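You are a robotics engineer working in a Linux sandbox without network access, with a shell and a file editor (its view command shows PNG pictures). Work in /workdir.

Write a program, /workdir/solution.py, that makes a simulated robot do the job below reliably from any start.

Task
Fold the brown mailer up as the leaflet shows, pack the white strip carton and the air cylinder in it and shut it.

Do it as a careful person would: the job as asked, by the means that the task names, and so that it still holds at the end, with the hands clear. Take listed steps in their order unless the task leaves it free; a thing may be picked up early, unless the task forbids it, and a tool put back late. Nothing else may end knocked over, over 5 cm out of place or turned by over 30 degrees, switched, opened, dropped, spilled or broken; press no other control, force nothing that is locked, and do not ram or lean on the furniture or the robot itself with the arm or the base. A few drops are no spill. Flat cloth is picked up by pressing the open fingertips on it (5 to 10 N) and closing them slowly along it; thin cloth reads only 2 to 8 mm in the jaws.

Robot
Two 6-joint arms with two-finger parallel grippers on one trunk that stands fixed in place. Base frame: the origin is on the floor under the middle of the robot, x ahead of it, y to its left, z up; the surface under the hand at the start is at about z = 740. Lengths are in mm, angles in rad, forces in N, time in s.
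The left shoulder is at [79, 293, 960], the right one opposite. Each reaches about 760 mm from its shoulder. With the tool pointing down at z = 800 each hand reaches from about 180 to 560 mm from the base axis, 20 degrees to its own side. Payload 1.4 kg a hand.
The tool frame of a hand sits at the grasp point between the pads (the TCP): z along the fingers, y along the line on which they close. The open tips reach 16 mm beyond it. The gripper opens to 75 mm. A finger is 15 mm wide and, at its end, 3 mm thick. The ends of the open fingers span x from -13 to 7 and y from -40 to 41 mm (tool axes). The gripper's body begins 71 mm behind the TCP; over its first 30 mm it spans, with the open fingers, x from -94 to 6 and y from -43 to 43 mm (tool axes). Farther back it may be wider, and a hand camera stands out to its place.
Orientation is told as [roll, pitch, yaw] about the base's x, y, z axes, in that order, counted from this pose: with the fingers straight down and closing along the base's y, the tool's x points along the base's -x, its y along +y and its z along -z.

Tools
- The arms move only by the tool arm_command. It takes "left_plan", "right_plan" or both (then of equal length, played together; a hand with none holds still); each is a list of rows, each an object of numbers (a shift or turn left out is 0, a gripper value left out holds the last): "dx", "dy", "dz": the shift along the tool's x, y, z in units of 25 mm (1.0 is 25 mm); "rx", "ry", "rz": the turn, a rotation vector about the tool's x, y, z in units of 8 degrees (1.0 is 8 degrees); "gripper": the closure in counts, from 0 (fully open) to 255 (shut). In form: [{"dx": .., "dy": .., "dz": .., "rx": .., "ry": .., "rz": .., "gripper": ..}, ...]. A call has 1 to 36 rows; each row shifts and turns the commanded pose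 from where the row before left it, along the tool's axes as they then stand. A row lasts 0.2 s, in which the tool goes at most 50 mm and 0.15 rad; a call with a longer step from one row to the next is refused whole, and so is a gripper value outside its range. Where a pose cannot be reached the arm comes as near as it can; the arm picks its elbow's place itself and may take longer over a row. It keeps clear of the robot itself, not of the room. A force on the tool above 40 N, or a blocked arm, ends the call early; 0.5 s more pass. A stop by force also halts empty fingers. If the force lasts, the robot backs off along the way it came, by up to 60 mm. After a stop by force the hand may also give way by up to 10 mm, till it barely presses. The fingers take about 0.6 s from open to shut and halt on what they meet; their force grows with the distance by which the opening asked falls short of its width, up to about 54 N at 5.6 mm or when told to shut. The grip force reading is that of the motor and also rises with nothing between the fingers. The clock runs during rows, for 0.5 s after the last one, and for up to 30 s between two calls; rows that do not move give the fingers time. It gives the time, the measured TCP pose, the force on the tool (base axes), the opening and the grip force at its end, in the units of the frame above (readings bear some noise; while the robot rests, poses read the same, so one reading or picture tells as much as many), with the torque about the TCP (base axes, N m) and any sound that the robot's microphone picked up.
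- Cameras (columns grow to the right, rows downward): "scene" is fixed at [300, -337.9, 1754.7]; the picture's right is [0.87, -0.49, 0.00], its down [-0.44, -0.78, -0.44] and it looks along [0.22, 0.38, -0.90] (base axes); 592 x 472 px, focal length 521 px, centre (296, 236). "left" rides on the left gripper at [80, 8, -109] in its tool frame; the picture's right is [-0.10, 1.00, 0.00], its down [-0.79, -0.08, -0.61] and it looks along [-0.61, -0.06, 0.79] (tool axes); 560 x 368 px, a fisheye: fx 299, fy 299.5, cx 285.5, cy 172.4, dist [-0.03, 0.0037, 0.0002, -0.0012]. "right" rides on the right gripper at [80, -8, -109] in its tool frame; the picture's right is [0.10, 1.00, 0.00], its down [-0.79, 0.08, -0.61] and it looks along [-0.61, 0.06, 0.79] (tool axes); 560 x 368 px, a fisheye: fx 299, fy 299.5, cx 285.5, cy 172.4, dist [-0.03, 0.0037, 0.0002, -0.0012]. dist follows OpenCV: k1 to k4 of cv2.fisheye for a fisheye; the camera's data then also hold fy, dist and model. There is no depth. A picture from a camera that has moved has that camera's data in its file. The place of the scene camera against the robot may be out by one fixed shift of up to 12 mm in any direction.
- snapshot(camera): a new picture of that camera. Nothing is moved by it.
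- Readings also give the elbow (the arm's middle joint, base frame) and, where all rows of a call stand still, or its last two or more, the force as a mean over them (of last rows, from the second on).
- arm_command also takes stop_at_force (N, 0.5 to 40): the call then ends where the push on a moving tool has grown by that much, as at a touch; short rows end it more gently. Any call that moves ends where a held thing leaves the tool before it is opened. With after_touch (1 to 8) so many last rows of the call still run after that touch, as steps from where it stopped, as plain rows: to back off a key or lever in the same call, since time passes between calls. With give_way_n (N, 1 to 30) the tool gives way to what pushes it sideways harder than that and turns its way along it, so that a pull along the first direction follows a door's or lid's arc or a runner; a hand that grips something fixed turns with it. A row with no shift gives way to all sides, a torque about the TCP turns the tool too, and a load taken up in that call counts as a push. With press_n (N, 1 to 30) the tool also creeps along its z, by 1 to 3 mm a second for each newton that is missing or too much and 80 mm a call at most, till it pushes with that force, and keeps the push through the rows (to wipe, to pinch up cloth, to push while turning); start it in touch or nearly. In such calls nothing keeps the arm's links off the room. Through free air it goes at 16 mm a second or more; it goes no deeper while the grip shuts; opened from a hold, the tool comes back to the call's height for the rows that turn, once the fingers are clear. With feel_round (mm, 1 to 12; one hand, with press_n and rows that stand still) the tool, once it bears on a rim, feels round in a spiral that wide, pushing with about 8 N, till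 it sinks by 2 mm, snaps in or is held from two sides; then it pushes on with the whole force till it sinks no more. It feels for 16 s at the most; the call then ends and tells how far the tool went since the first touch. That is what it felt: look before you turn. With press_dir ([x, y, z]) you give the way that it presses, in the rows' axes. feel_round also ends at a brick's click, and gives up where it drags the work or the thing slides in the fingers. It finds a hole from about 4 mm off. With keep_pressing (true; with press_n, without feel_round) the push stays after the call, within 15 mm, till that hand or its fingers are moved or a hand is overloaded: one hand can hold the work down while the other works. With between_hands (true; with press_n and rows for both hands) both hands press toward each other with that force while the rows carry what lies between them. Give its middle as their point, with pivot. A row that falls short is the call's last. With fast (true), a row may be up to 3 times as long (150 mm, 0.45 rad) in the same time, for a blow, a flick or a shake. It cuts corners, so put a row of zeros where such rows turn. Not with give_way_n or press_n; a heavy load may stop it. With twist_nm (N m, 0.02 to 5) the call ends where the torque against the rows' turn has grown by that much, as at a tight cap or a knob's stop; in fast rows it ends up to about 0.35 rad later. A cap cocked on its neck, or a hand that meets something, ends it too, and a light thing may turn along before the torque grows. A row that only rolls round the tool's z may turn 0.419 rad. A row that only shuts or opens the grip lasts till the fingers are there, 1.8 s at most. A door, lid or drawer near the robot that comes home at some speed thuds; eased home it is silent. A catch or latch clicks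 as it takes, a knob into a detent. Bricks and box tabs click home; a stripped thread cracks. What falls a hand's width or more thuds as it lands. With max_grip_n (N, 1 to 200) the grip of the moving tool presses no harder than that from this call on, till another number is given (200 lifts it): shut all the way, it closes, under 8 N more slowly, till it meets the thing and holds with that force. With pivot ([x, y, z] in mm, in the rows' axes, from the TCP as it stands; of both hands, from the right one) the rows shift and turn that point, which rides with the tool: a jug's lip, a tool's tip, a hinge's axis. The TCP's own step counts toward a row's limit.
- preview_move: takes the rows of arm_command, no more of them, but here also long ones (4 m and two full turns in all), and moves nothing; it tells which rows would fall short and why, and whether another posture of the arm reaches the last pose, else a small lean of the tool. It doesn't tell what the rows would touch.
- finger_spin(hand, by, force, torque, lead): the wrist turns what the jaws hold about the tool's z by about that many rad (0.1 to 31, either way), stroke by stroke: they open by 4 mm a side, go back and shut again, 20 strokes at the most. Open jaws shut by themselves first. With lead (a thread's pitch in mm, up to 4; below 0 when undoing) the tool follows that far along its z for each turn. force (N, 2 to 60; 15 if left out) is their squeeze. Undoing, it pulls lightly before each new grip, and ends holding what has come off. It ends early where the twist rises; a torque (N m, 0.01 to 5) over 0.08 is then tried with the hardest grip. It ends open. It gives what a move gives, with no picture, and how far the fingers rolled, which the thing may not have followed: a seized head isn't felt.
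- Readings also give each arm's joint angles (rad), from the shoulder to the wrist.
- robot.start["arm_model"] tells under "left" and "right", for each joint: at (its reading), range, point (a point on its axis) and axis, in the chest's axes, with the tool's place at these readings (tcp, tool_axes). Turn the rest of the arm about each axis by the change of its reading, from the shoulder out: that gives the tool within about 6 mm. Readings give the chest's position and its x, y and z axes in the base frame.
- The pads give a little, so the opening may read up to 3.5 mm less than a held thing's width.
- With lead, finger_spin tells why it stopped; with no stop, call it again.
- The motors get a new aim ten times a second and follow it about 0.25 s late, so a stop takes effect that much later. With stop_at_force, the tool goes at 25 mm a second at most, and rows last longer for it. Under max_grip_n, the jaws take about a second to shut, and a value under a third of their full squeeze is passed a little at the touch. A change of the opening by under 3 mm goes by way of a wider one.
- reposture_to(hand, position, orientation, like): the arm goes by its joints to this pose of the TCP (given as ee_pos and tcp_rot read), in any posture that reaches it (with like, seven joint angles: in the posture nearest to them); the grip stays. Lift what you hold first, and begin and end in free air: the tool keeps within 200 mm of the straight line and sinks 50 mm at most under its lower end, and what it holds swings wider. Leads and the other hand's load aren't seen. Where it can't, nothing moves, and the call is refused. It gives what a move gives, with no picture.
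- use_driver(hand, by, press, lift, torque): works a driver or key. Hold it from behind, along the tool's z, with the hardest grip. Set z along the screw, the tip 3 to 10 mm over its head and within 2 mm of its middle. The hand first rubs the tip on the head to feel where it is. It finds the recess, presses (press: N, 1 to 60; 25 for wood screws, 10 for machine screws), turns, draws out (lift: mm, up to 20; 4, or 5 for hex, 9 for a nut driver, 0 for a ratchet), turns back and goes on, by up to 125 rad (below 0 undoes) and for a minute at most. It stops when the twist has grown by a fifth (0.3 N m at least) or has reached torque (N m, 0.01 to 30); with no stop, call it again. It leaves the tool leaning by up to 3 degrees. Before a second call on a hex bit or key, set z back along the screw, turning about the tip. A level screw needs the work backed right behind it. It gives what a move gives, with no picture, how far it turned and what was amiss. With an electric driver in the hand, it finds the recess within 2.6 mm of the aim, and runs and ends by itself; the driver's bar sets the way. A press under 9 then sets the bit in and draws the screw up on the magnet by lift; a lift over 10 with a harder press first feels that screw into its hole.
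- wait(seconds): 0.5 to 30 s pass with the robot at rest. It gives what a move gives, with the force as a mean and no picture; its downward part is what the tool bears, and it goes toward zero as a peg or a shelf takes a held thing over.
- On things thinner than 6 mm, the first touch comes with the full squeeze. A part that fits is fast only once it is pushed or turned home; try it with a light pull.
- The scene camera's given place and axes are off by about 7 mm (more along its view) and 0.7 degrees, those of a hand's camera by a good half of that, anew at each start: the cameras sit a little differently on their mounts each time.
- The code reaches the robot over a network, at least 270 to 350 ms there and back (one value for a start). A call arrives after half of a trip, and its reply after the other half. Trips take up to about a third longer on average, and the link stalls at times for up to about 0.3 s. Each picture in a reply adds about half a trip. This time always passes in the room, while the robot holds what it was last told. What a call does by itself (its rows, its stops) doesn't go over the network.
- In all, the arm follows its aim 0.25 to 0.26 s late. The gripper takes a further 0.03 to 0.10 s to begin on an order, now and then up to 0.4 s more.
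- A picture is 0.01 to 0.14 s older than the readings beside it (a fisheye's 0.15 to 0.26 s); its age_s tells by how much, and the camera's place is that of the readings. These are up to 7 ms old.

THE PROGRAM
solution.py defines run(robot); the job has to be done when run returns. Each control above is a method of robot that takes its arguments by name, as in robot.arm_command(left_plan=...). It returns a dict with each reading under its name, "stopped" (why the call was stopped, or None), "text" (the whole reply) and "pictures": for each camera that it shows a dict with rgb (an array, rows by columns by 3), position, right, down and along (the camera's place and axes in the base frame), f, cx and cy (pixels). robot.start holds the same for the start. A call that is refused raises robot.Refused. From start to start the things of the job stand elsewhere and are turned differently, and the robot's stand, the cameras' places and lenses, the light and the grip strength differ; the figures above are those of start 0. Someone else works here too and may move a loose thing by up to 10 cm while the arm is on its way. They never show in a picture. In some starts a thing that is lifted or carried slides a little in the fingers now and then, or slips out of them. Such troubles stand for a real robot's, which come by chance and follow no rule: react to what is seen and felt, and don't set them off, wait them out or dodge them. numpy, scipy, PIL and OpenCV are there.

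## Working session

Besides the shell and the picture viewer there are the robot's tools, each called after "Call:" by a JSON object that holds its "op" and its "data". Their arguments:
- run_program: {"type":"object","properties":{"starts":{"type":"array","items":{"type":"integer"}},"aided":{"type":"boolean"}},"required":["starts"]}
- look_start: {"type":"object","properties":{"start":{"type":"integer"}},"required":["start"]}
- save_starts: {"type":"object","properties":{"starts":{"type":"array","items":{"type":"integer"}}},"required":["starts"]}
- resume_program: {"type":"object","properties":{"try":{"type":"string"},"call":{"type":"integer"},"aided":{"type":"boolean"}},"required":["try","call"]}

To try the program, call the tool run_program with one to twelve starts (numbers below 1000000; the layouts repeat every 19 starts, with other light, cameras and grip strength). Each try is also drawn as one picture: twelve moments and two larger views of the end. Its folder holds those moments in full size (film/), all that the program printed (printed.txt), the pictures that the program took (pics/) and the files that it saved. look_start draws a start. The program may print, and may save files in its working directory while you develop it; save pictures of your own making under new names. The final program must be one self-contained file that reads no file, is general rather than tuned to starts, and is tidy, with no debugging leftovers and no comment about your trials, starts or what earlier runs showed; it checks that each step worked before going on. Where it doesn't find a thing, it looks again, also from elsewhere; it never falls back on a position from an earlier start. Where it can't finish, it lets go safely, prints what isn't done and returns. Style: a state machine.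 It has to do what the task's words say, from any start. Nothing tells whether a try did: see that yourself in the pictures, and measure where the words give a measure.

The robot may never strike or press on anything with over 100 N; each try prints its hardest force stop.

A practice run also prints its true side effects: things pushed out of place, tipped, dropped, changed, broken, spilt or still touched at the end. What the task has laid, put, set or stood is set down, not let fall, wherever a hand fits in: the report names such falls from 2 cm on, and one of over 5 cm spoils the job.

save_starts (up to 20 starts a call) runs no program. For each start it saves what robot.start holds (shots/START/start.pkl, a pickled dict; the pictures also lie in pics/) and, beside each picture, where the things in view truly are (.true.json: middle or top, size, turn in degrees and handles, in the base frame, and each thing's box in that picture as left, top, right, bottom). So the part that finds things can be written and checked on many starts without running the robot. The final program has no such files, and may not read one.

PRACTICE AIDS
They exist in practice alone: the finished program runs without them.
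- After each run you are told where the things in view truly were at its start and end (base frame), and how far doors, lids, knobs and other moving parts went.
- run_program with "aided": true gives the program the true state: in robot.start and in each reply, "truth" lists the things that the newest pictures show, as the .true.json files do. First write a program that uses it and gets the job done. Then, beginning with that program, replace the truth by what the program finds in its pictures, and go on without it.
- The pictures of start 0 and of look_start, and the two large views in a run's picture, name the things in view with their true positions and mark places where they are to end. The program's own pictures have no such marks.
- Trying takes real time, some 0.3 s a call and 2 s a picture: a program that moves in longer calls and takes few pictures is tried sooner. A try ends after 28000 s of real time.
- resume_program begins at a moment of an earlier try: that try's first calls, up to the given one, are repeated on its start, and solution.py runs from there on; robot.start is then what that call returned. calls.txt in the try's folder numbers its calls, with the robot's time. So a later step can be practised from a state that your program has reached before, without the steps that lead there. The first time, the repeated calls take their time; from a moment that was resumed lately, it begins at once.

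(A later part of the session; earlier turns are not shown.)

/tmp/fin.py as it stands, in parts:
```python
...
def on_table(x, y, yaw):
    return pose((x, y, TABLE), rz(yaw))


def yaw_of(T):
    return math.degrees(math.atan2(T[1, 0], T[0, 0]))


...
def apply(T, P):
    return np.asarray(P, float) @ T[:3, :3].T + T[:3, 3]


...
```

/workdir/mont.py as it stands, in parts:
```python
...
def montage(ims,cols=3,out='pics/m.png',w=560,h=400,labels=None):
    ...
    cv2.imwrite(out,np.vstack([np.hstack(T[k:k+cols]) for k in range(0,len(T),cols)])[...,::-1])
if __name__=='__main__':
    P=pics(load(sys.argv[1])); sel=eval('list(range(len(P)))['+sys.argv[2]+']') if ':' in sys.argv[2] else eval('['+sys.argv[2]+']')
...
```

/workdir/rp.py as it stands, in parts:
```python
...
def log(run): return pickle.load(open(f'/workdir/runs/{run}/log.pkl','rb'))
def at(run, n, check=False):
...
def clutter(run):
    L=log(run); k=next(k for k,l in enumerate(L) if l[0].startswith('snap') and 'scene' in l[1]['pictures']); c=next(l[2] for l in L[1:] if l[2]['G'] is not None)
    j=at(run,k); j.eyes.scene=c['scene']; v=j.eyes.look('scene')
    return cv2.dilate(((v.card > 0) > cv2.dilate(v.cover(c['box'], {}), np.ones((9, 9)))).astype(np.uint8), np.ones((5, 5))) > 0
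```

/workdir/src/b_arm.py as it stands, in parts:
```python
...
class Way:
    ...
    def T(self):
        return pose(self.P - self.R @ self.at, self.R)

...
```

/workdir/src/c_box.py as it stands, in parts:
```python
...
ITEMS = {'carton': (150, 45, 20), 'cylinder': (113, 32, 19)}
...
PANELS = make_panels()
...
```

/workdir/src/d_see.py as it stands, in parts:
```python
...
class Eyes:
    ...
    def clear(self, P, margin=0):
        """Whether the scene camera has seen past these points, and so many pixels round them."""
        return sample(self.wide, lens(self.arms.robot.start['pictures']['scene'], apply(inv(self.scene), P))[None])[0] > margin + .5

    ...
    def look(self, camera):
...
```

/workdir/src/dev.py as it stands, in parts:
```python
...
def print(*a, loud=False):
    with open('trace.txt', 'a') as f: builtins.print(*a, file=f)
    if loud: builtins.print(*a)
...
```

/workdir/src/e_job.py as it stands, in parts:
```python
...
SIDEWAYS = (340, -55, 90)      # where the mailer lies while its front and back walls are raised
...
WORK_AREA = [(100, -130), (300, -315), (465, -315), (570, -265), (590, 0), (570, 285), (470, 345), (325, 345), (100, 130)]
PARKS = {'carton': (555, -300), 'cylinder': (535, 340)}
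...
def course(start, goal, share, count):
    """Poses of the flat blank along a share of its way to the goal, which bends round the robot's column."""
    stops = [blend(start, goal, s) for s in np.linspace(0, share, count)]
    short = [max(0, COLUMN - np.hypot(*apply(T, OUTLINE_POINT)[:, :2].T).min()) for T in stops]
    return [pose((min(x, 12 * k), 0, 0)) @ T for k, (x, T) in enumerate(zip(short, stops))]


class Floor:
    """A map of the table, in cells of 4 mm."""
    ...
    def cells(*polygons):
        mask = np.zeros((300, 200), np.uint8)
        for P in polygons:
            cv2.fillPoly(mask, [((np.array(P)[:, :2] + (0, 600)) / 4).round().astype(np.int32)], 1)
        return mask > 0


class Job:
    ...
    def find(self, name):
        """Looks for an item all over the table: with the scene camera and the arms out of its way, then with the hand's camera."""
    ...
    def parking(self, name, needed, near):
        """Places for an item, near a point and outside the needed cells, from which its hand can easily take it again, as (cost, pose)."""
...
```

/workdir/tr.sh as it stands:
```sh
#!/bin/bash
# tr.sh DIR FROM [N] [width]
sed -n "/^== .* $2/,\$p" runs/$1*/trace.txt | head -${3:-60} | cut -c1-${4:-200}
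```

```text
truly, at the end (base frame, mm): brown mailer middle [388.0, 11.0, 741.0], turned -92.0 degrees; leaflet middle [345.0, 611.0, 873.0], turned 180.0 degrees; brown mailer left wall top middle [392.0, 111.0, 805.0], turned to 78.2 degrees (shut 90.0, open 0.0); green plug gauge middle [532.0, -528.0, 782.0], turned -90.0 degrees; brown mailer left front ear middle [356.0, 113.0, 775.0], turned to 89.6 degrees (shut 90.0, open 0.0); red plug gauge middle [532.0, -458.0, 782.0], turned -90.0 degrees; brown mailer left outer wall middle [392.0, 114.0, 773.0], turned to 89.7 degrees (shut 90.0, open 0.0); brown mailer left inner wall middle [392.0, 107.0, 775.0], turned to 101.1 degrees (shut 90.0, open 0.0); yellow oil bottle middle [562.0, -602.0, 790.0], turned -90.0 degrees
truly, parts that move: brown mailer right front ear turns from 90 (shut) to 0 (open) degrees: -0 at the start, -7.2 to 144.6 on the way, 89.6 at the end; brown mailer right outer wall turns from 90 (shut) to 0 (open) degrees: -0 at the start, -0 to 90.4 on the way, 89.7 at the end; brown mailer right wall top turns from 90 (shut) to 0 (open) degrees: 0 at the start, 0 to 80.3 on the way, 78.2 at the end; brown mailer right inner wall turns from 90 (shut) to 0 (open) degrees: 0 at the start, 0 to 135.6 on the way, 101 at the end; brown mailer front wall turns from 90 (shut) to 0 (open) degrees: 0 at the start, 0 to 138.3 on the way, 83.4 at the end; brown mailer right back ear turns from 90 (shut) to 0 (open) degrees: 0 at the start, -7.5 to 138.3 on the way, 89.5 at the end; brown mailer back wall turns from 90 (shut) to 0 (open) degrees: -0 at the start, -0 to 138.5 on the way, 89.4 at the end; brown mailer right lid wing turns from 90 (shut) to 0 (open) degrees: 0 at the start, 0 to 145.3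 on the way, 89.1 at the end
END shut t=1201 ['M(388,11,-2.0)', 'LFe=90', 'Li=101', 'Lo=90', 'Lt=78']

start 161: the program ran to its end; ended at 1880 s after 685 calls; force stops 0; side effects: none; picture: runs/065_start161/film.png
truly, at the start (base frame, mm): brown mailer middle [433.0, 15.0, 741.0], turned -61.0 degrees; white strip carton middle [575.0, -217.0, 752.0], turned 112.0 degrees; brown mailer inside top [436.0, 17.0, 743.0], turned -61.0 degrees; air cylinder middle [496.0, 403.0, 749.0], turned 145.0 degrees; brown mailer left wall top middle [350.0, 164.0, 741.0], turned to 0.0 degrees (shut 90.0, open 0.0); brown mailer left inner wall middle [333.0, 193.0, 741.0], turned to 0.0 degrees (shut 90.0, open 0.0); brown mailer left outer wall middle [367.0, 133.0, 741.0], turned to -0.0 degrees (shut 90.0, open 0.0); brown mailer front wall middle [354.0, -29.0, 741.0], turned to 0.0 degrees (shut 90.0, open 0.0); brown mailer left back ear middle [449.0, 169.0, 741.0], turned to 0.0 degrees (shut 90.0, open 0.0); brown mailer right front ear middle [417.0, -138.0, 741.0], turned to -0.0 degrees (shut 90.0, open 0.0); brown mailer left front ear middle [293.0, 82.0, 741.0], turned to -0.0 degrees (shut 90.0, open 0.0); brown mailer right outer wall middle [499.0, -102.0, 741.0], turned to -0.0 degrees (shut 90.0, open 0.0); brown mailer left lid wing middle [534.0, 204.0, 741.0], turned to 0.0 degrees (shut 90.0, open 0.0); brown mailer right wall top middle [516.0, -133.0, 741.0], turned to -0.0 degrees (shut 90.0, open 0.0); brown mailer back wall middle [512.0, 60.0, 741.0], turned to -0.0 degrees (shut 90.0, open 0.0); brown mailer right inner wall middle [533.0, -163.0, 741.0], turned to -0.0 degrees (shut 90.0, open 0.0)
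truly, at the end (base frame, mm): brown mailer middle [381.0, 9.0, 741.0], turned -93.0 degrees; white strip carton middle [376.0, -17.0, 784.0], turned 50.0 degrees; brown mailer inside top [385.0, 9.0, 743.0], turned -93.0 degrees; air cylinder middle [359.0, 48.0, 752.0], turned 84.0 degrees; leaflet middle [345.0, 661.0, 873.0], turned 180.0 degrees; brown mailer left lid wing middle [407.0, 101.0, 852.0], turned to 87.6 degrees (shut 90.0, open 0.0); brown mailer left wall top middle [387.0, 109.0, 805.0], turned to 77.7 degrees (shut 90.0, open 0.0); green plug gauge middle [532.0, -478.0, 782.0], turned -90.0 degrees; brown mailer left front ear middle [350.0, 111.0, 775.0], turned to 89.9 degrees (shut 90.0, open 0.0); brown mailer left outer wall middle [387.0, 112.0, 773.0], turned to 89.7 degrees (shut 90.0, open 0.0); brown mailer left inner wall middle [387.0, 105.0, 775.0], turned to 101.5 degrees (shut 90.0, open 0.0); red plug gauge middle [532.0, -408.0, 782.0], turned -90.0 degrees; yellow oil bottle middle [562.0, -552.0, 790.0], turned -90.0 degrees; brown mailer left back ear middle [421.0, 107.0, 773.0], turned to 89.5 degrees (shut 90.0, open 0.0); brown mailer tuck flap middle [381.0, 9.0, 904.0], turned to 91.3 degrees (shut 90.0, open 0.0)
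truly, parts that move: brown mailer left wall top turns from 90 (shut) to 0 (open) degrees: 0 at the start, 0 to 79.9 on the way, 77.7 at the end; brown mailer left inner wall turns from 90 (shut) to 0 (open) degrees: 0 at the start, 0 to 130.4 on the way, 101.5 at the end; brown mailer left outer wall turns from 90 (shut) to 0 (open) degrees: -0 at the start, -0.7 to 90.6 on the way, 89.7 at the end; brown mailer front wall turns from 90 (shut) to 0 (open) degrees: 0 at the start, 0 to 137.4 on the way, 83.2 at the end; brown mailer left back ear turns from 90 (shut) to 0 (open) degrees: 0 at the start, -9.1 to 143.9 on the way, 89.5 at the end; brown mailer right front ear turns from 90 (shut) to 0 (open) degrees: -0 at the start, -5.4 to 144.6 on the way, 89.8 at the end; brown mailer left front ear turns from 90 (shut) to 0 (open) degrees: -0 at the start, -5.4 to 147.7 on the way, 89.9 at the end; brown mailer right outer wall turns from 90 (shut) to 0 (open) degrees: -0 at the start, -0 to 90.5 on the way, 89.7 at the end
FORCED off-centre
TROUBLE 384 pack carton the carton was not found [('pack', 1706), ('find', 1125), ('scan', 1138)]
TROUBLE 431 pack carton the carton was not found [('pack', 1706), ('find', 1125), ('scan', 1138)]
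TROUBLE 521 tuck the wings do not go in [('tuck', 1824), ('lower_wedge', 1808)]
TROUBLE 541 tuck the flap was missed [('tuck', 1820), ('bend_flap', 1763)]
TROUBLE 555 tuck the flap was missed [('tuck', 1820), ('bend_flap', 1763)]
TROUBLE 569 tuck the flap was missed [('tuck', 1820), ('bend_flap', 1763)]
TROUBLE 583 tuck the flap was missed [('tuck', 1820), ('bend_flap', 1763)]
TROUBLE 597 tuck the flap was missed [('tuck', 1820), ('bend_flap', 1763)]
TROUBLE 611 tuck the flap was missed [('tuck', 1820), ('bend_flap', 1763)]
TROUBLE 643 tuck the wings do not go in [('tuck', 1824), ('lower_wedge', 1808)]
TROUBLE 663 tuck the flap was missed [('tuck', 1820), ('bend_flap', 1763)]
TROUBLE 677 tuck the flap was missed [('tuck', 1820), ('bend_flap', 1763)]
END tuck t=1880 ['M(381,9,-3.0)', 'flap=91', 'LBe=90', 'LFe=90', 'Li=102', 'Lo=90', 'Lt=78', 'Lw=88']

start 162: the program ran to its end; ended at 1184 s after 443 calls; force stops 0; side effects: none; picture: runs/065_start162/film.png
truly, at the start (base frame, mm): brown mailer middle [421.0, -210.0, 741.0], turned -72.0 degrees; white strip carton middle [613.0, -381.0, 750.0], turned 14.0 degrees; brown mailer inside top [425.0, -209.0, 743.0], turned -72.0 degrees; air cylinder middle [569.0, 239.0, 749.0], turned 120.0 degrees; leaflet middle [345.0, 511.0, 873.0], turned 180.0 degrees; green plug gauge middle [532.0, -628.0, 782.0], turned -90.0 degrees; red plug gauge middle [532.0, -558.0, 782.0], turned -90.0 degrees; brown mailer right front ear middle [375.0, -358.0, 741.0], turned to -0.0 degrees (shut 90.0, open 0.0); brown mailer right inner wall middle [483.0, -405.0, 741.0], turned to 0.0 degrees (shut 90.0, open 0.0); yellow oil bottle middle [562.0, -702.0, 790.0], turned -90.0 degrees; brown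 mailer right wall top middle [473.0, -372.0, 741.0], turned to 0.0 degrees (shut 90.0, open 0.0); brown mailer right outer wall middle [462.0, -339.0, 741.0], turned to -0.0 degrees (shut 90.0, open 0.0); brown mailer front wall middle [335.0, -238.0, 741.0], turned to 0.0 degrees (shut 90.0, open 0.0)
truly, at the end (base frame, mm): brown mailer middle [388.0, 6.0, 741.0], turned -93.0 degrees; leaflet middle [345.0, 511.0, 873.0], turned 180.0 degrees; brown mailer left wall top middle [394.0, 106.0, 805.0], turned to 77.2 degrees (shut 90.0, open 0.0); red plug gauge middle [532.0, -558.0, 782.0], turned -90.0 degrees; brown mailer left front ear middle [357.0, 108.0, 775.0], turned to 89.5 degrees (shut 90.0, open 0.0); brown mailer left outer wall middle [394.0, 109.0, 773.0], turned to 89.7 degrees (shut 90.0, open 0.0); green plug gauge middle [532.0, -628.0, 782.0], turned -90.0 degrees; brown mailer left inner wall middle [393.0, 102.0, 775.0], turned to 102.0 degrees (shut 90.0, open 0.0)
truly, parts that move: brown mailer right front ear turns from 90 (shut) to 0 (open) degrees: -0 at the start, -6.1 to 146.4 on the way, 89.8 at the end; brown mailer right inner wall turns from 90 (shut) to 0 (open) degrees: 0 at the start, 0 to 137.3 on the way, 99.8 at the end; brown mailer right wall top turns from 90 (shut) to 0 (open) degrees: 0 at the start, 0 to 81.2 on the way, 79.4 at the end; brown mailer right outer wall turns from 90 (shut) to 0 (open) degrees: -0 at the start, -0 to 90.4 on the way, 89.7 at the end; brown mailer front wall turns from 90 (shut) to 0 (open) degrees: 0 at the start, 0 to 137.8 on the way, 83.4 at the end; brown mailer left back ear turns from 90 (shut) to 0 (open) degrees: 0 at the start, -10.2 to 150.5 on the way, 89.5 at the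 end; brown mailer left lid wing turns from 90 (shut) to 0 (open) degrees: 0 at the start, 0 to 151.2 on the way, 89.3 at the end; brown mailer left outer wall turns from 90 (shut) to 0 (open) degrees: -0 at the start, -0.6 to 90.5 on the way, 89.7 at the end
END shut t=1184 ['M(388,6,-3.0)', 'LFe=90', 'Li=102', 'Lo=90', 'Lt=77', 'Lw=89']

start 163: the program ran to its end; ended at 847 s after 283 calls; force stops 0; side effects: none; picture: runs/065_start163/film.png
truly, at the start (base frame, mm): brown mailer middle [433.0, -60.0, 741.0], turned -119.0 degrees; white strip carton middle [460.0, -418.0, 750.0], turned 128.0 degrees; brown mailer inside top [436.0, -62.0, 743.0], turned -119.0 degrees; air cylinder middle [467.0, 251.0, 749.0], turned 15.0 degrees; brown mailer right outer wall middle [367.0, -178.0, 741.0], turned to -0.0 degrees (shut 90.0, open 0.0); brown mailer right wall top middle [350.0, -208.0, 741.0], turned to 0.0 degrees (shut 90.0, open 0.0); brown mailer right inner wall middle [334.0, -238.0, 741.0], turned to 0.0 degrees (shut 90.0, open 0.0); brown mailer right front ear middle [293.0, -127.0, 741.0], turned to -0.0 degrees (shut 90.0, open 0.0); brown mailer left front ear middle [416.0, 94.0, 741.0], turned to -0.0 degrees (shut 90.0, open 0.0); brown mailer front wall middle [354.0, -16.0, 741.0], turned to 0.0 degrees (shut 90.0, open 0.0); brown mailer right back ear middle [449.0, -213.0, 741.0], turned to 0.0 degrees (shut 90.0, open 0.0); brown mailer left outer wall middle [498.0, 58.0, 741.0], turned to -0.0 degrees (shut 90.0, open 0.0); brown mailer back wall middle [512.0, -104.0, 741.0], turned to -0.0 degrees (shut 90.0, open 0.0); brown mailer left wall top middle [515.0, 89.0, 741.0], turned to 0.0 degrees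 (shut 90.0, open 0.0); brown mailer right lid wing middle [534.0, -248.0, 741.0], turned to 0.0 degrees (shut 90.0, open 0.0); brown mailer left inner wall middle [532.0, 119.0, 741.0], turned to 0.0 degrees (shut 90.0, open 0.0)
truly, at the end (base frame, mm): brown mailer middle [433.0, -60.0, 741.0], turned -119.0 degrees; white strip carton middle [460.0, -418.0, 750.0], turned 128.0 degrees; air cylinder middle [396.0, 142.0, 749.0], turned -130.0 degrees; leaflet middle [345.0, 511.0, 873.0], turned 180.0 degrees; red plug gauge middle [532.0, -558.0, 782.0], turned -90.0 degrees; green plug gauge middle [532.0, -628.0, 782.0], turned -90.0 degrees
truly, parts that move: brown mailer right outer wall turns from 90 (shut) to 0 (open) degrees: -0 at the start, -0 to -0 on the way, -0 at the end; brown mailer right wall top turns from 90 (shut) to 0 (open) degrees: 0 at the start, 0 to 0 on the way, 0 at the end; brown mailer right inner wall turns from 90 (shut) to 0 (open) degrees: 0 at the start, 0 to 0 on the way, 0 at the end; brown mailer right front ear turns from 90 (shut) to 0 (open) degrees: -0 at the start, -0 to -0 on the way, -0 at the end; brown mailer left front ear turns from 90 (shut) to 0 (open) degrees: -0 at the start, -0 to -0 on the way, -0 at the end; brown mailer front wall turns from 90 (shut) to 0 (open) degrees: 0 at the start, 0 to 0 on the way, 0 at the end; brown mailer right back ear turns from 90 (shut) to 0 (open) degrees: 0 at the start, 0 to 0 on the way, 0 at the end; brown mailer left outer wall turns from 90 (shut) to 0 (open) degrees: -0 at the start, -0 to -0 on the way, -0 at the end
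TROUBLE 53 clear_table the cylinder lies out of reach [('clear_table', 1270), ('_t', 1955), ('transfer', 1235)]
TROUBLE 78 clear_table the cylinder lies out of reach [('clear_table', 1270), ('_t', 1955), ('transfer', 1235)]
TROUBLE 103 clear_table the cylinder lies out of reach [('clear_table', 1270), ('_t', 1955), ('transfer', 1235)]
TROUBLE 128 clear_table the cylinder lies out of reach [('clear_table', 1270), ('_t', 1955), ('transfer', 1235)]
TROUBLE 153 clear_table the cylinder lies out of reach [('clear_table', 1270), ('_t', 1955), ('transfer', 1235)]
TROUBLE 178 clear_table the cylinder lies out of reach [('clear_table', 1270), ('_t', 1955), ('transfer', 1235)]
TROUBLE 203 clear_table the cylinder lies out of reach [('clear_table', 1270), ('_t', 1955), ('transfer', 1235)]
TROUBLE 228 clear_table the cylinder lies out of reach [('clear_table', 1270), ('_t', 1955), ('transfer', 1235)]
TROUBLE 253 clear_table the cylinder lies out of reach [('clear_table', 1270), ('_t', 1955), ('transfer', 1235)]
TROUBLE 278 clear_table the cylinder lies out of reach [('clear_table', 1270), ('_t', 1955), ('transfer', 1235)]
END clear_table t=847 ['M(433,-60,-29.0)']

start 164: the program ran to its end; ended at 1213 s after 458 calls; force stops 0; side effects: none; picture: runs/065_start164/film.png
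truly, at the start (base frame, mm): brown mailer middle [295.0, -13.0, 741.0], turned -88.0 degrees; white strip carton middle [498.0, -335.0, 750.0], turned -36.0 degrees; brown mailer inside top [299.0, -12.0, 743.0], turned -88.0 degrees; air cylinder middle [407.0, 323.0, 749.0], turned 85.0 degrees; brown mailer right outer wall middle [299.0, -148.0, 741.0], turned to -0.0 degrees (shut 90.0, open 0.0); brown mailer right wall top middle [300.0, -182.0, 741.0], turned to 0.0 degrees (shut 90.0, open 0.0); brown mailer right back ear middle [388.0, -136.0, 741.0], turned to 0.0 degrees (shut 90.0, open 0.0); brown mailer right front ear middle [210.0, -141.0, 741.0], turned to -0.0 degrees (shut 90.0, open 0.0); brown mailer right inner wall middle [301.0, -217.0, 741.0], turned to 0.0 degrees (shut 90.0, open 0.0); brown mailer left outer wall middle [290.0, 122.0, 741.0], turned to -0.0 degrees (shut 90.0, open 0.0); brown mailer left wall top middle [289.0, 157.0, 741.0], turned to 0.0 degrees (shut 90.0, open 0.0); brown mailer left back ear middle [380.0, 116.0, 741.0], turned to 0.0 degrees (shut 90.0, open 0.0); brown mailer left inner wall middle [288.0, 191.0, 741.0], turned to 0.0 degrees (shut 90.0, open 0.0); brown mailer back wall middle [385.0, -10.0, 741.0], turned to -0.0 degrees (shut 90.0, open 0.0); brown mailer front wall middle [204.0, -15.0, 741.0], turned to 0.0 degrees (shut 90.0, open 0.0); brown mailer left front ear middle [202.0, 111.0, 741.0], turned to -0.0 degrees (shut 90.0, open 0.0)
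truly, at the end (base frame, mm): brown mailer middle [411.0, 18.0, 741.0], turned -96.0 degrees; leaflet middle [245.0, 611.0, 873.0], turned 180.0 degrees; green plug gauge middle [432.0, -528.0, 782.0], turned -90.0 degrees; red plug gauge middle [432.0, -458.0, 782.0], turned -90.0 degrees; yellow oil bottle middle [462.0, -602.0, 790.0], turned -90.0 degrees; brown mailer left wall top middle [421.0, 118.0, 805.0], turned to 80.8 degrees (shut 90.0, open 0.0); brown mailer left front ear middle [385.0, 121.0, 774.0], turned to 89.5 degrees (shut 90.0, open 0.0); brown mailer left outer wall middle [422.0, 121.0, 773.0], turned to 89.6 degrees (shut 90.0, open 0.0); brown mailer left inner wall middle [421.0, 114.0, 775.0], turned to 98.5 degrees (shut 90.0, open 0.0)
truly, parts that move: brown mailer right outer wall turns from 90 (shut) to 0 (open) degrees: -0 at the start, -0 to 90.4 on the way, 89.6 at the end; brown mailer right wall top turns from 90 (shut) to 0 (open) degrees: 0 at the start, 0 to 80.4 on the way, 78 at the end; brown mailer right back ear turns from 90 (shut) to 0 (open) degrees: 0 at the start, -8.2 to 135 on the way, 89.5 at the end; brown mailer right front ear turns from 90 (shut) to 0 (open) degrees: -0 at the start, -6.2 to 144.7 on the way, 89.5 at the end; brown mailer right inner wall turns from 90 (shut) to 0 (open) degrees: 0 at the start, -0.1 to 134.9 on the way, 101.2 at the end; brown mailer left outer wall turns from 90 (shut) to 0 (open) degrees: -0 at the start, -0 to 90.5 on the way, 89.6 at the end; brown mailer left wall top turns from 90 (shut) to 0 (open) degrees: 0 at the start, 0 to 82.7 on the way, 80.8 at the end; brown mailer left back ear turns from 90 (shut) to 0 (open) degrees: 0 at the start, -8.2 to 150.7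 on the way, 89.5 at the end
TROUBLE 404 tuck lid and flap are not between the jaws [('tuck', 1822), ('take_wedge', 1796)]
END shut t=1213 ['M(411,18,-6.0)', 'LFe=90', 'Li=98', 'Lo=90', 'Lt=81']

start 165: the program ran to its end; ended at 1116 s after 423 calls; force stops 0; side effects: none; picture: runs/065_start165/film.png
truly, at the start (base frame, mm): brown mailer middle [237.0, -3.0, 741.0], turned -84.0 degrees; white strip carton middle [483.0, -280.0, 750.0], turned -22.0 degrees; brown mailer inside top [241.0, -2.0, 743.0], turned -84.0 degrees; air cylinder middle [222.0, 322.0, 749.0], turned -94.0 degrees; brown mailer left back ear middle [312.0, 132.0, 741.0], turned to 0.0 degrees (shut 90.0, open 0.0); brown mailer left lid wing middle [403.0, 131.0, 741.0], turned to 0.0 degrees (shut 90.0, open 0.0); brown mailer right back ear middle [339.0, -119.0, 741.0], turned to 0.0 degrees (shut 90.0, open 0.0); brown mailer right outer wall middle [251.0, -137.0, 741.0], turned to -0.0 degrees (shut 90.0, open 0.0); brown mailer right wall top middle [255.0, -172.0, 741.0], turned to 0.0 degrees (shut 90.0, open 0.0); brown mailer left wall top middle [218.0, 166.0, 741.0], turned to 0.0 degrees (shut 90.0, open 0.0); brown mailer left outer wall middle [222.0, 131.0, 741.0], turned to -0.0 degrees (shut 90.0, open 0.0); brown mailer left inner wall middle [215.0, 200.0, 741.0], turned to 0.0 degrees (shut 90.0, open 0.0); brown mailer right inner wall middle [259.0, -206.0, 741.0], turned to 0.0 degrees (shut 90.0, open 0.0); brown mailer right lid wing middle [428.0, -98.0, 741.0], turned to 0.0 degrees (shut 90.0, open 0.0); brown mailer back wall middle [327.0, 7.0, 741.0], turned to -0.0 degrees (shut 90.0, open 0.0); brown mailer lid middle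 [415.0, 16.0, 741.0], turned to -0.0 degrees (shut 90.0, open 0.0)
truly, at the end (base frame, mm): brown mailer middle [407.0, 6.0, 741.0], turned -91.0 degrees; green plug gauge middle [382.0, -528.0, 782.0], turned -90.0 degrees; red plug gauge middle [382.0, -458.0, 782.0], turned -90.0 degrees; leaflet middle [195.0, 611.0, 873.0], turned 180.0 degrees; yellow oil bottle middle [412.0, -602.0, 790.0], turned -90.0 degrees; brown mailer left wall top middle [409.0, 106.0, 805.0], turned to 77.3 degrees (shut 90.0, open 0.0); brown mailer left front ear middle [373.0, 107.0, 774.0], turned to 89.5 degrees (shut 90.0, open 0.0); brown mailer left outer wall middle [409.0, 109.0, 773.0], turned to 89.7 degrees (shut 90.0, open 0.0); brown mailer left inner wall middle [409.0, 102.0, 775.0], turned to 101.9 degrees (shut 90.0, open 0.0)
truly, parts that move: brown mailer left back ear turns from 90 (shut) to 0 (open) degrees: 0 at the start, -8.3 to 138.7 on the way, 89.5 at the end; brown mailer left lid wing turns from 90 (shut) to 0 (open) degrees: 0 at the start, 0 to 146.7 on the way, 89.1 at the end; brown mailer right back ear turns from 90 (shut) to 0 (open) degrees: 0 at the start, -8.3 to 135.5 on the way, 89.5 at the end; brown mailer right outer wall turns from 90 (shut) to 0 (open) degrees: -0 at the start, -0 to 90.5 on the way, 89.6 at the end; brown mailer right wall top turns from 90 (shut) to 0 (open) degrees: 0 at the start, -0.2 to 84 on the way, 81.4 at the end; brown mailer left wall top turns from 90 (shut) to 0 (open) degrees: 0 at the start, 0 to 79.5 on the way, 77.3 at the end; brown mailer left outer wall turns from 90 (shut) to 0 (open) degrees: -0 at the start, -0 to 90.4 on the way, 89.7 at the end; brown mailer left inner wall turns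 from 90 (shut) to 0 (open) degrees: 0 at the start, 0 to 129.3 on the way, 101.9 at the end
END shut t=1116 ['M(407,6,-1.0)', 'LFe=90', 'Li=102', 'Lo=90', 'Lt=77']

start 168: the program ran to its end; ended at 1216 s after 440 calls; force stops 1, the hardest at 40 N; side effects: none; picture: runs/065_start168/film.png
truly, at the start (base frame, mm): brown mailer middle [349.0, -28.0, 741.0], turned -73.0 degrees; white strip carton middle [549.0, -312.0, 750.0], turned -122.0 degrees; brown mailer inside top [353.0, -26.0, 743.0], turned -73.0 degrees; air cylinder middle [518.0, 346.0, 749.0], turned -21.0 degrees; brown mailer left back ear middle [397.0, 119.0, 741.0], turned to 0.0 degrees (shut 90.0, open 0.0); brown mailer right front ear middle [301.0, -174.0, 741.0], turned to -0.0 degrees (shut 90.0, open 0.0); brown mailer left wall top middle [299.0, 135.0, 741.0], turned to 0.0 degrees (shut 90.0, open 0.0); brown mailer left inner wall middle [289.0, 168.0, 741.0], turned to 0.0 degrees (shut 90.0, open 0.0); brown mailer left outer wall middle [310.0, 102.0, 741.0], turned to -0.0 degrees (shut 90.0, open 0.0); brown mailer front wall middle [263.0, -54.0, 741.0], turned to 0.0 degrees (shut 90.0, open 0.0); brown mailer right outer wall middle [388.0, -157.0, 741.0], turned to -0.0 degrees (shut 90.0, open 0.0); brown mailer right wall top middle [399.0, -190.0, 741.0], turned to 0.0 degrees (shut 90.0, open 0.0); brown mailer left lid wing middle [488.0, 135.0, 741.0], turned to 0.0 degrees (shut 90.0, open 0.0); brown mailer right inner wall middle [409.0, -223.0, 741.0], turned to 0.0 degrees (shut 90.0, open 0.0); brown mailer right back ear middle [471.0, -122.0, 741.0], turned to 0.0 degrees (shut 90.0, open 0.0); brown mailer left front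 ear middle [227.0, 67.0, 741.0], turned to -0.0 degrees (shut 90.0, open 0.0)
truly, at the end (base frame, mm): brown mailer middle [408.0, 22.0, 741.0], turned -88.0 degrees; leaflet middle [295.0, 561.0, 873.0], turned 180.0 degrees; red plug gauge middle [482.0, -508.0, 782.0], turned -90.0 degrees; green plug gauge middle [482.0, -578.0, 782.0], turned -90.0 degrees; brown mailer left wall top middle [405.0, 122.0, 805.0], turned to 76.7 degrees (shut 90.0, open 0.0); brown mailer left front ear middle [368.0, 121.0, 774.0], turned to 89.5 degrees (shut 90.0, open 0.0); yellow oil bottle middle [512.0, -652.0, 790.0], turned -90.0 degrees; brown mailer left outer wall middle [405.0, 126.0, 773.0], turned to 89.7 degrees (shut 90.0, open 0.0); brown mailer left inner wall middle [405.0, 119.0, 775.0], turned to 102.5 degrees (shut 90.0, open 0.0)
truly, parts that move: brown mailer left back ear turns from 90 (shut) to 0 (open) degrees: 0 at the start, -8.6 to 148.7 on the way, 89.5 at the end; brown mailer right front ear turns from 90 (shut) to 0 (open) degrees: -0 at the start, -4.9 to 143.6 on the way, 89.5 at the end; brown mailer left wall top turns from 90 (shut) to 0 (open) degrees: 0 at the start, 0 to 79.9 on the way, 76.7 at the end; brown mailer left inner wall turns from 90 (shut) to 0 (open) degrees: 0 at the start, 0 to 132.2 on the way, 102.5 at the end; brown mailer left outer wall turns from 90 (shut) to 0 (open) degrees: -0 at the start, -0 to 90.5 on the way, 89.7 at the end; brown mailer front wall turns from 90 (shut) to 0 (open) degrees: 0 at the start, 0 to 137.2 on the way, 83.4 at the end; brown mailer right outer wall turns from 90 (shut) to 0 (open) degrees: -0 at the start, -0 to 90.4 on the way, 89.6 at the end; brown mailer right wall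 top turns from 90 (shut) to 0 (open) degrees: 0 at the start, 0 to 81.1 on the way, 79.5 at the end
TROUBLE 50 clear_table a move was cut short (stopped in row 8 (left hand): the force on the tool passed its limit at 40 N ( [('clear_table', 1270), ('_t', 1955), ('transfer', 1235)]
END shut t=1215 ['M(408,22,2.0)', 'LFe=90', 'Li=102', 'Lo=90', 'Lt=77']

start 174: the program ran to its end; ended at 1125 s after 425 calls; force stops 0; side effects: none; picture: runs/065_start174/film.png
truly, at the start (base frame, mm): brown mailer middle [325.0, 156.0, 741.0], turned -118.0 degrees; white strip carton middle [496.0, -216.0, 750.0], turned -76.0 degrees; brown mailer inside top [329.0, 154.0, 743.0], turned -118.0 degrees; air cylinder middle [275.0, 361.0, 751.0], turned -19.0 degrees; red plug gauge middle [432.0, -408.0, 782.0], turned -90.0 degrees; green plug gauge middle [432.0, -478.0, 782.0], turned -90.0 degrees; yellow oil bottle middle [462.0, -552.0, 790.0], turned -90.0 degrees; brown mailer left front ear middle [306.0, 309.0, 741.0], turned to -0.0 degrees (shut 90.0, open 0.0); brown mailer left wall top middle [405.0, 306.0, 741.0], turned to -0.0 degrees (shut 90.0, open 0.0); brown mailer left outer wall middle [389.0, 275.0, 741.0], turned to -0.0 degrees (shut 90.0, open 0.0); brown mailer left inner wall middle [421.0, 336.0, 741.0], turned to -0.0 degrees (shut 90.0, open 0.0); brown mailer front wall middle [245.0, 199.0, 742.0], turned to 0.0 degrees (shut 90.0, open 0.0); brown mailer left back ear middle [463.0, 226.0, 741.0], turned to 0.0 degrees (shut 90.0, open 0.0); brown mailer back wall middle [405.0, 114.0, 741.0], turned to -0.0 degrees (shut 90.0, open 0.0); leaflet middle [245.0, 661.0, 873.0], turned 180.0 degrees; brown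 mailer right front ear middle [187.0, 87.0, 741.0], turned to -0.0 degrees (shut 90.0, open 0.0)
truly, at the end (base frame, mm): brown mailer middle [408.0, 18.0, 741.0], turned -90.0 degrees; green plug gauge middle [432.0, -478.0, 782.0], turned -90.0 degrees; leaflet middle [245.0, 661.0, 873.0], turned 180.0 degrees; yellow oil bottle middle [462.0, -552.0, 790.0], turned -90.0 degrees; red plug gauge middle [432.0, -408.0, 782.0], turned -90.0 degrees; brown mailer left wall top middle [408.0, 119.0, 805.0], turned to 78.5 degrees (shut 90.0, open 0.0); brown mailer left front ear middle [372.0, 119.0, 774.0], turned to 89.5 degrees (shut 90.0, open 0.0); brown mailer left outer wall middle [408.0, 122.0, 773.0], turned to 89.6 degrees (shut 90.0, open 0.0); brown mailer left inner wall middle [408.0, 115.0, 775.0], turned to 100.7 degrees (shut 90.0, open 0.0)
truly, parts that move: brown mailer left front ear turns from 90 (shut) to 0 (open) degrees: -0 at the start, -6.1 to 147.7 on the way, 89.5 at the end; brown mailer left wall top turns from 90 (shut) to 0 (open) degrees: -0 at the start, -0.5 to 80.3 on the way, 78.5 at the end; brown mailer left outer wall turns from 90 (shut) to 0 (open) degrees: -0 at the start, -0.1 to 90.5 on the way, 89.6 at the end; brown mailer left inner wall turns from 90 (shut) to 0 (open) degrees: -0 at the start, -0.7 to 131.3 on the way, 100.7 at the end; brown mailer front wall turns from 90 (shut) to 0 (open) degrees: 0 at the start, 0 to 137.8 on the way, 83.4 at the end; brown mailer left back ear turns from 90 (shut) to 0 (open) degrees: 0 at the start, -6.6 to 147.8 on the way, 89.5 at the end; brown mailer back wall turns from 90 (shut) to 0 (open) degrees: -0 at the start, -0.1 to 138 on the way, 86.4 at the end;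 brown mailer right front ear turns from 90 (shut) to 0 (open) degrees: -0 at the start, -6.1 to 144.4 on the way, 89.5 at the end
END shut t=1124 ['M(408,18,0.0)', 'LFe=90', 'Li=101', 'Lo=90', 'Lt=78']
```

```bash
cd /workdir; cp -r src old/src_065; echo 163; ./tr.sh 065_start163 clear_table 26 170 | grep -v 'see 0' | cut -c1-190; echo 168; ./tr.sh 065_start168 clear_table 24 220 | grep -E 'item|TROUBLE|pick|transfer|set_down|==' | cut -c1-220
```

```text
163
== 37 clear_table t=83 08:15:49
38 overviews:9 r(44,-228,305)d(3,-0,1)F(2,-0,1)w75 M(433,-60,-29.1)
39 overviews:10 #15 scene
40 overviews:12 r(65,-521,305)d(3,1,-1)F(0,1,-2)w75 M(433,-60,-29.0)
   item carton 0.84 (451,-408,128) err(2.4,0.8,0.1)
41 overviews:9 r(44,-228,305)d(2,-0,0)F(-2,-3,-4)w75 M(433,-60,-29.1)
42 overviews:10 #16 scene
43 overviews:12 r(65,-521,305)d(2,-1,-2)F(-1,1,-2)w75 M(433,-60,-29.0)
   item cylinder 0.85 (444,254,-165) err(-12.5,-2.1,0.1)
44 pick:8 l(-154,208,100)d(0,1,3)F(2,-0,-0)w75 M(433,-60,-29.1)
45 look_at:2 #17 left
   item cylinder 0.91 (447,259,-165) err(-8.5,2.4,0.1)
46 pick:18 l(-142,272,7)d(1,-2,6)F(-0,1,1)w54 M(433,-60,-29.3)
47 pick:19 l(-142,272,7)d(0,-2,5)F(-0,-0,3)w34
48 transfer:9 l(-142,272,102)d(-2,-2,-4)F(4,0,-2)w33
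49 transfer:10 l(-125,173,102)d(-3,-1,-2)F(4,0,-1)w33 M(433,-60,-29.1)
50 transfer:11 l(-125,173,21)d(-4,-0,1)F(4,-1,-2)w33
51 set_down:3 l(-125,173,7)d(-6,-1,7)F(-4,1,5)w33
52 set_down:4 l(-125,173,7)d(1,0,7)F(-0,1,1)w62
53 set_down:5 l(-125,173,102)d(-1,-0,-0)F(0,1,-1)w62
TROUBLE 53 clear_table the cylinder lies out of reach [('clear_table', 1270), ('_t', 1955), ('transfer', 1235)]
clear_table: the cylinder lies out of reach
54 let_go:6 l(-135,168,145)d(-1,2,-0)F(-0,0,-2)w75
55 stand_asi:9 l(-135,168,260)d(-1,2,4)F(-2,-1,-3)w75 M(433,-60,-29.3)
56 stand_asi:10 l(-331,345,305)d(-0,1,1)F(-0,-3,-2)w75 M(433,-60,-29.0)
57 anchor:6 left(0.7,0.1,0.3) t=155.6
168
== 35 clear_table t=74 08:15:17
   item carton 0.87 (543,-315,-123) err(0.6,0.0,-0.9)
   item cylinder 0.92 (502,347,158) err(-10.8,-0.9,-0.4)
38 pick:8 r(56,-374,100)d(1,-0,5)F(-2,0,-0)w75
   item carton 0.82 (541,-317,-123) err(3.8,-0.4,-0.9)
40 pick:18 r(105,-332,7)d(6,-2,6)F(-1,1,0)w75
41 pick:19 r(105,-332,7)d(4,-1,5)F(2,-1,1)w44
42 transfer:9 r(105,-332,42)d(-1,1,-8)F(-2,0,-3)w44
43 transfer:10 r(119,-334,42)d(-0,1,-3)F(-8,1,-0)w44
44 transfer:11 r(119,-334,21)d(2,2,0)F(4,-1,-0)w44
45 set_down:3 r(119,-334,7)d(-1,3,5)F(-0,1,3)w44
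46 set_down:4 r(119,-334,7)d(3,2,2)F(1,-0,0)w75
47 set_down:5 r(119,-334,102)d(2,1,-6)F(0,0,-1)w75
48 pick:8 l(189,330,100)d(-4,1,-2)F(-1,-0,1)w75
   item cylinder 0.89 (499,350,158) err(-15.1,0.8,-0.4)
50 pick:18 l(260,318,7)d(1,-3,5)F(-1,0,0)w54 stopped: stopped in row 8 (left hand): the force on the tool passed its limit at 40 N (the readings are from after the 
TROUBLE 50 clear_table a move was cut short (stopped in row 8 (left hand): the force on the tool passed its limit at 40 N ( [('clear_table', 1270), ('_t', 1955), ('transfer', 1235)]
```

```bash
cd /workdir && ./tr.sh 065_start161 "pack carton" 140 170 | grep -E 'item|TROUBLE|pick|transfer|set_down|==|pack:' | cut -c1-170 | head -60
```

```text
== 288 pack carton t=791 08:37:00
292 pick:8 r(114,-342,100)d(-2,2,-0)F(-2,1,0)w75 F=84 lid=6
   item carton 0.87 (584,-297,24) err(-0.9,-0.9,0.0)
294 pick:18 r(174,-313,7)d(2,2,3)F(1,0,1)w75 flap=-1
295 pick:19 r(174,-313,7)d(-1,1,-1)F(-1,0,-0)w45
296 transfer:9 r(174,-313,102)d(-5,-1,-9)F(-9,-0,-3)w45
297 transfer:10 r(-10,-244,108)d(-0,-2,-2)F(2,-1,-2)w45 RBe=90 RFe=90 Ri=100 Ro=90 Rt=80
298 transfer:11 r(6,-14,27)d(-1,-1,-1)F(-1,-2,0)w45 M(407,12,1.2) B=84 F=84 lid=6
299 set_down:3 r(6,-14,13)d(-6,-5,-2)F(0,-1,2)w45 LFe=90
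300 set_down:4 r(6,-14,13)d(-2,-1,-0)F(0,1,1)w53 LBe=90
301 set_down:5 r(6,-14,108)d(-3,-1,-4)F(-1,-1,-1)w53 M(407,12,1.3) flap=-1 Lt=78
302 pack:18 r(-10,-45,110)d(0,0,2)F(-1,-1,-1)w75 Lw=3
   item carton 0.65 (402,-6,92) err(2.1,-0.7,0.0)
304 pack:20 r(-40,-170,120)d(-3,-1,1)F(4,3,0)w0 M(407,12,1.0) LBe=90 LFe=90 Li=101 Lo=90
== 311 pack carton t=871 08:38:16
315 pick:8 r(0,-62,100)d(11,-4,13)F(-1,-4,3)w75 M(378,89,15.0) Rt=79 Rw=-6
   item carton 0.21 (292,12,-16) err(-32.3,96.7,58.5)
   item carton 0.84 (391,50,103) err(1.2,-0.4,-1.5)
322 pick:8 r(4,-26,100)d(0,-3,1)F(-2,-1,1)w75 M(394,69,13.2) B=84 F=84 RBe=90 RFe=90 Ri=100 Ro=90 Rt=79 Rw=-1
   item carton 0.26 (297,61,10) err(35.2,87.2,85.5)
   item carton 0.84 (391,50,103) err(1.2,-0.4,-1.5)
327 pick:8 r(4,-26,100)d(2,-3,1)F(-1,-1,0)w75 M(394,69,13.2) B=84 F=84 RBe=90 RFe=90 Ri=100 Ro=90 Rt=79 Rw=-1
   item carton 0.26 (296,63,8) err(38.3,88.2,84.0)
329 pick:18 r(-9,40,7)d(27,20,42)F(0,-2,4)w74 M(399,75,15.2 t8 z9) LBe=90 Lo=90 lid=12
330 pick:19 r(-9,40,7)d(34,25,38)F(1,1,3)w0 M(400,76,16.0 t4 z5) lid=5
331 pick:22 r(-9,40,7)d(7,6,10)F(1,1,1)w75 M(401,76,16.2 t1 z2) B=83 LFe=90 lid=2
332 pick:23 r(-9,40,92)d(-1,-0,-7)F(-3,-2,-1)w75 M(400,75,15.5) flap=-1 lid=5 Rw=-1
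   item carton 0.84 (394,56,107) err(1.2,0.2,-0.5)
336 pick:8 r(6,2,100)d(4,-2,3)F(-3,-5,-1)w75 M(400,75,15.5) B=83 F=84 RBe=90 RFe=90 Ri=100 Ro=90 Rt=79 Rw=-1
   item carton 0.61 (393,58,107) err(4.2,0.3,-0.5)
   item carton 0.84 (394,56,107) err(1.2,0.2,-0.5)
341 pick:8 r(6,2,100)d(0,-1,1)F(-6,-5,-2)w75 M(400,75,15.5) B=83 F=84 RBe=90 RFe=90 Ri=100 Ro=90 Rt=79 Rw=-1
   item carton 0.61 (394,57,107) err(2.0,-0.5,-0.5)
   item carton 0.84 (394,56,107) err(1.2,0.2,-0.5)
346 pick:8 r(6,2,100)d(1,-3,1)F(-2,-3,-0)w75 M(400,75,15.5) B=83 F=84 RBe=90 RFe=90 Ri=100 Ro=90 Rt=79 Rw=-1
   item carton 0.59 (393,56,107) err(2.0,0.8,-0.5)
348 pick:18 r(-6,45,7)d(5,6,13)F(-3,-2,2)w75 M(404,75,15.0 t1 z1) LFe=90 Lo=90
349 pick:19 r(-6,45,7)d(1,3,5)F(-0,-0,0)w45 M(404,75,14.9 t1 z2) lid=-0
350 transfer:9 r(-6,45,102)d(-5,-2,-8)F(1,1,-2)w45 M(410,73,18.0) flap=-1 lid=4 Rw=-1
351 transfer:10 r(-10,-230,108)d(-3,-2,-6)F(-2,2,-2)w45 Lw=3
352 transfer:11 r(7,5,27)d(9,9,23)F(-2,0,6)w44 M(413,73,18.9) LFe=90 Li=101 Lt=78
353 set_down:3 r(7,5,13)d(11,14,35)F(-3,-2,12)w44
354 set_down:4 r(7,5,13)d(9,8,19)F(-0,0,4)w53 M(412,73,19.0)
355 set_down:5 r(7,5,108)d(-3,-1,-5)F(-1,1,-2)w52 M(406,68,18.0) flap=-1
356 pack:18 r(-10,-45,110)d(2,-0,2)F(1,-1,-0)w75 LFe=90
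   item carton 0.54 (389,66,80) err(45.8,22.3,-1.5)
358 pack:20 r(-40,-170,120)d(-0,1,1)F(4,4,-0)w0 Lw=3
   item carton 0.52 (380,33,98) err(11.8,26.2,17.0)
   item carton 0.52 (380,33,98) err(11.8,26.2,17.0)
   item carton 0.53 (380,33,98) err(11.8,26.2,17.0)
   item carton 0.52 (380,33,98) err(11.8,26.2,17.0)
   item carton 0.56 (526,-424,3) err(-418.8,-186.4,-78.5)
   item carton 0.58 (531,-420,-2) err(-413.8,-190.6,-83.0)
   item carton 0.53 (526,-423,-24) err(-417.7,-185.8,74.0)
   item carton 0.51 (401,-289,130) err(-303.6,-42.9,48.5)
   item carton 0.54 (397,49,94) err(30.3,11.9,13.0)
TROUBLE 384 pack carton the carton was not found [('pack', 1706), ('find', 1125), ('scan', 1138)]
== 389 pack carton t=1108 08:43:15
```

```bash
cd /workdir && cat > q6.py <<'E'
from rp import *
import time,sys,mont
def setup(run):
    L=log(run); ks=[k for k,l in enumerate(L) if l[0].startswith('snap') and 'scene' in l[1]['pictures'] and l[2]['G'] is not None]
    first=next(k for k,l in enumerate(L) if k>ks[0] and 'overv' not in l[0]); ks=[k for k in ks if k<first]
    j=at(run,ks[-1],True); j.eyes.clutter=clutter(run); views=[]
    for k in ks:
        jj=at(run,k); jj.eyes.clutter=j.eyes.clutter; views.append(jj.eyes.look('scene'))
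    it=iter(views); j.overviews=lambda: it
    for n in ITEMS: j.find(n)
    stops = course(j.box, on_table(*SIDEWAYS), 1, 25)
    panels = [np.c_[outline, np.zeros(len(outline))] for _, _, _, outline in PANELS.values()]
    needed = Floor.cells(WORK_AREA) | ndimage.binary_dilation(Floor.cells(*[apply(T, P) for T in stops for P in panels]), iterations=5)
    return j,views,needed
def picture(j,needed):
    c=np.concatenate([j.eyes.clear(Floor.POINTS[k]) for k in range(300)]).reshape(300,200)
    im=np.zeros((300,200,3),np.uint8); im[...,1]=200*c; im[...,0]=255*needed
    return np.ascontiguousarray(im[::-1,::-1].transpose(1,0,2))
if __name__=='__main__':
    j,views,needed=setup(sys.argv[1])
    for n in ITEMS: s=j.parking(n,needed,PARKS[n]); print(n,len(s),[(round(c),T[:2,3].tolist(),round(yaw_of(T))) for c,T in s[:6]])
    mont.montage([views[0].picture['rgb'],picture(j,needed)],2,w=700,h=472)
E
python3 q6.py 065_start163
```

```text
carton 150 [(38, [570.0, -360.0], 0), (40, [555.0, -375.0], 0), (40, [555.0, -360.0], 0), (41, [585.0, -345.0], 0), (42, [570.0, -360.0], -25), (43, [570.0, -375.0], 0)]
cylinder 0 []
```

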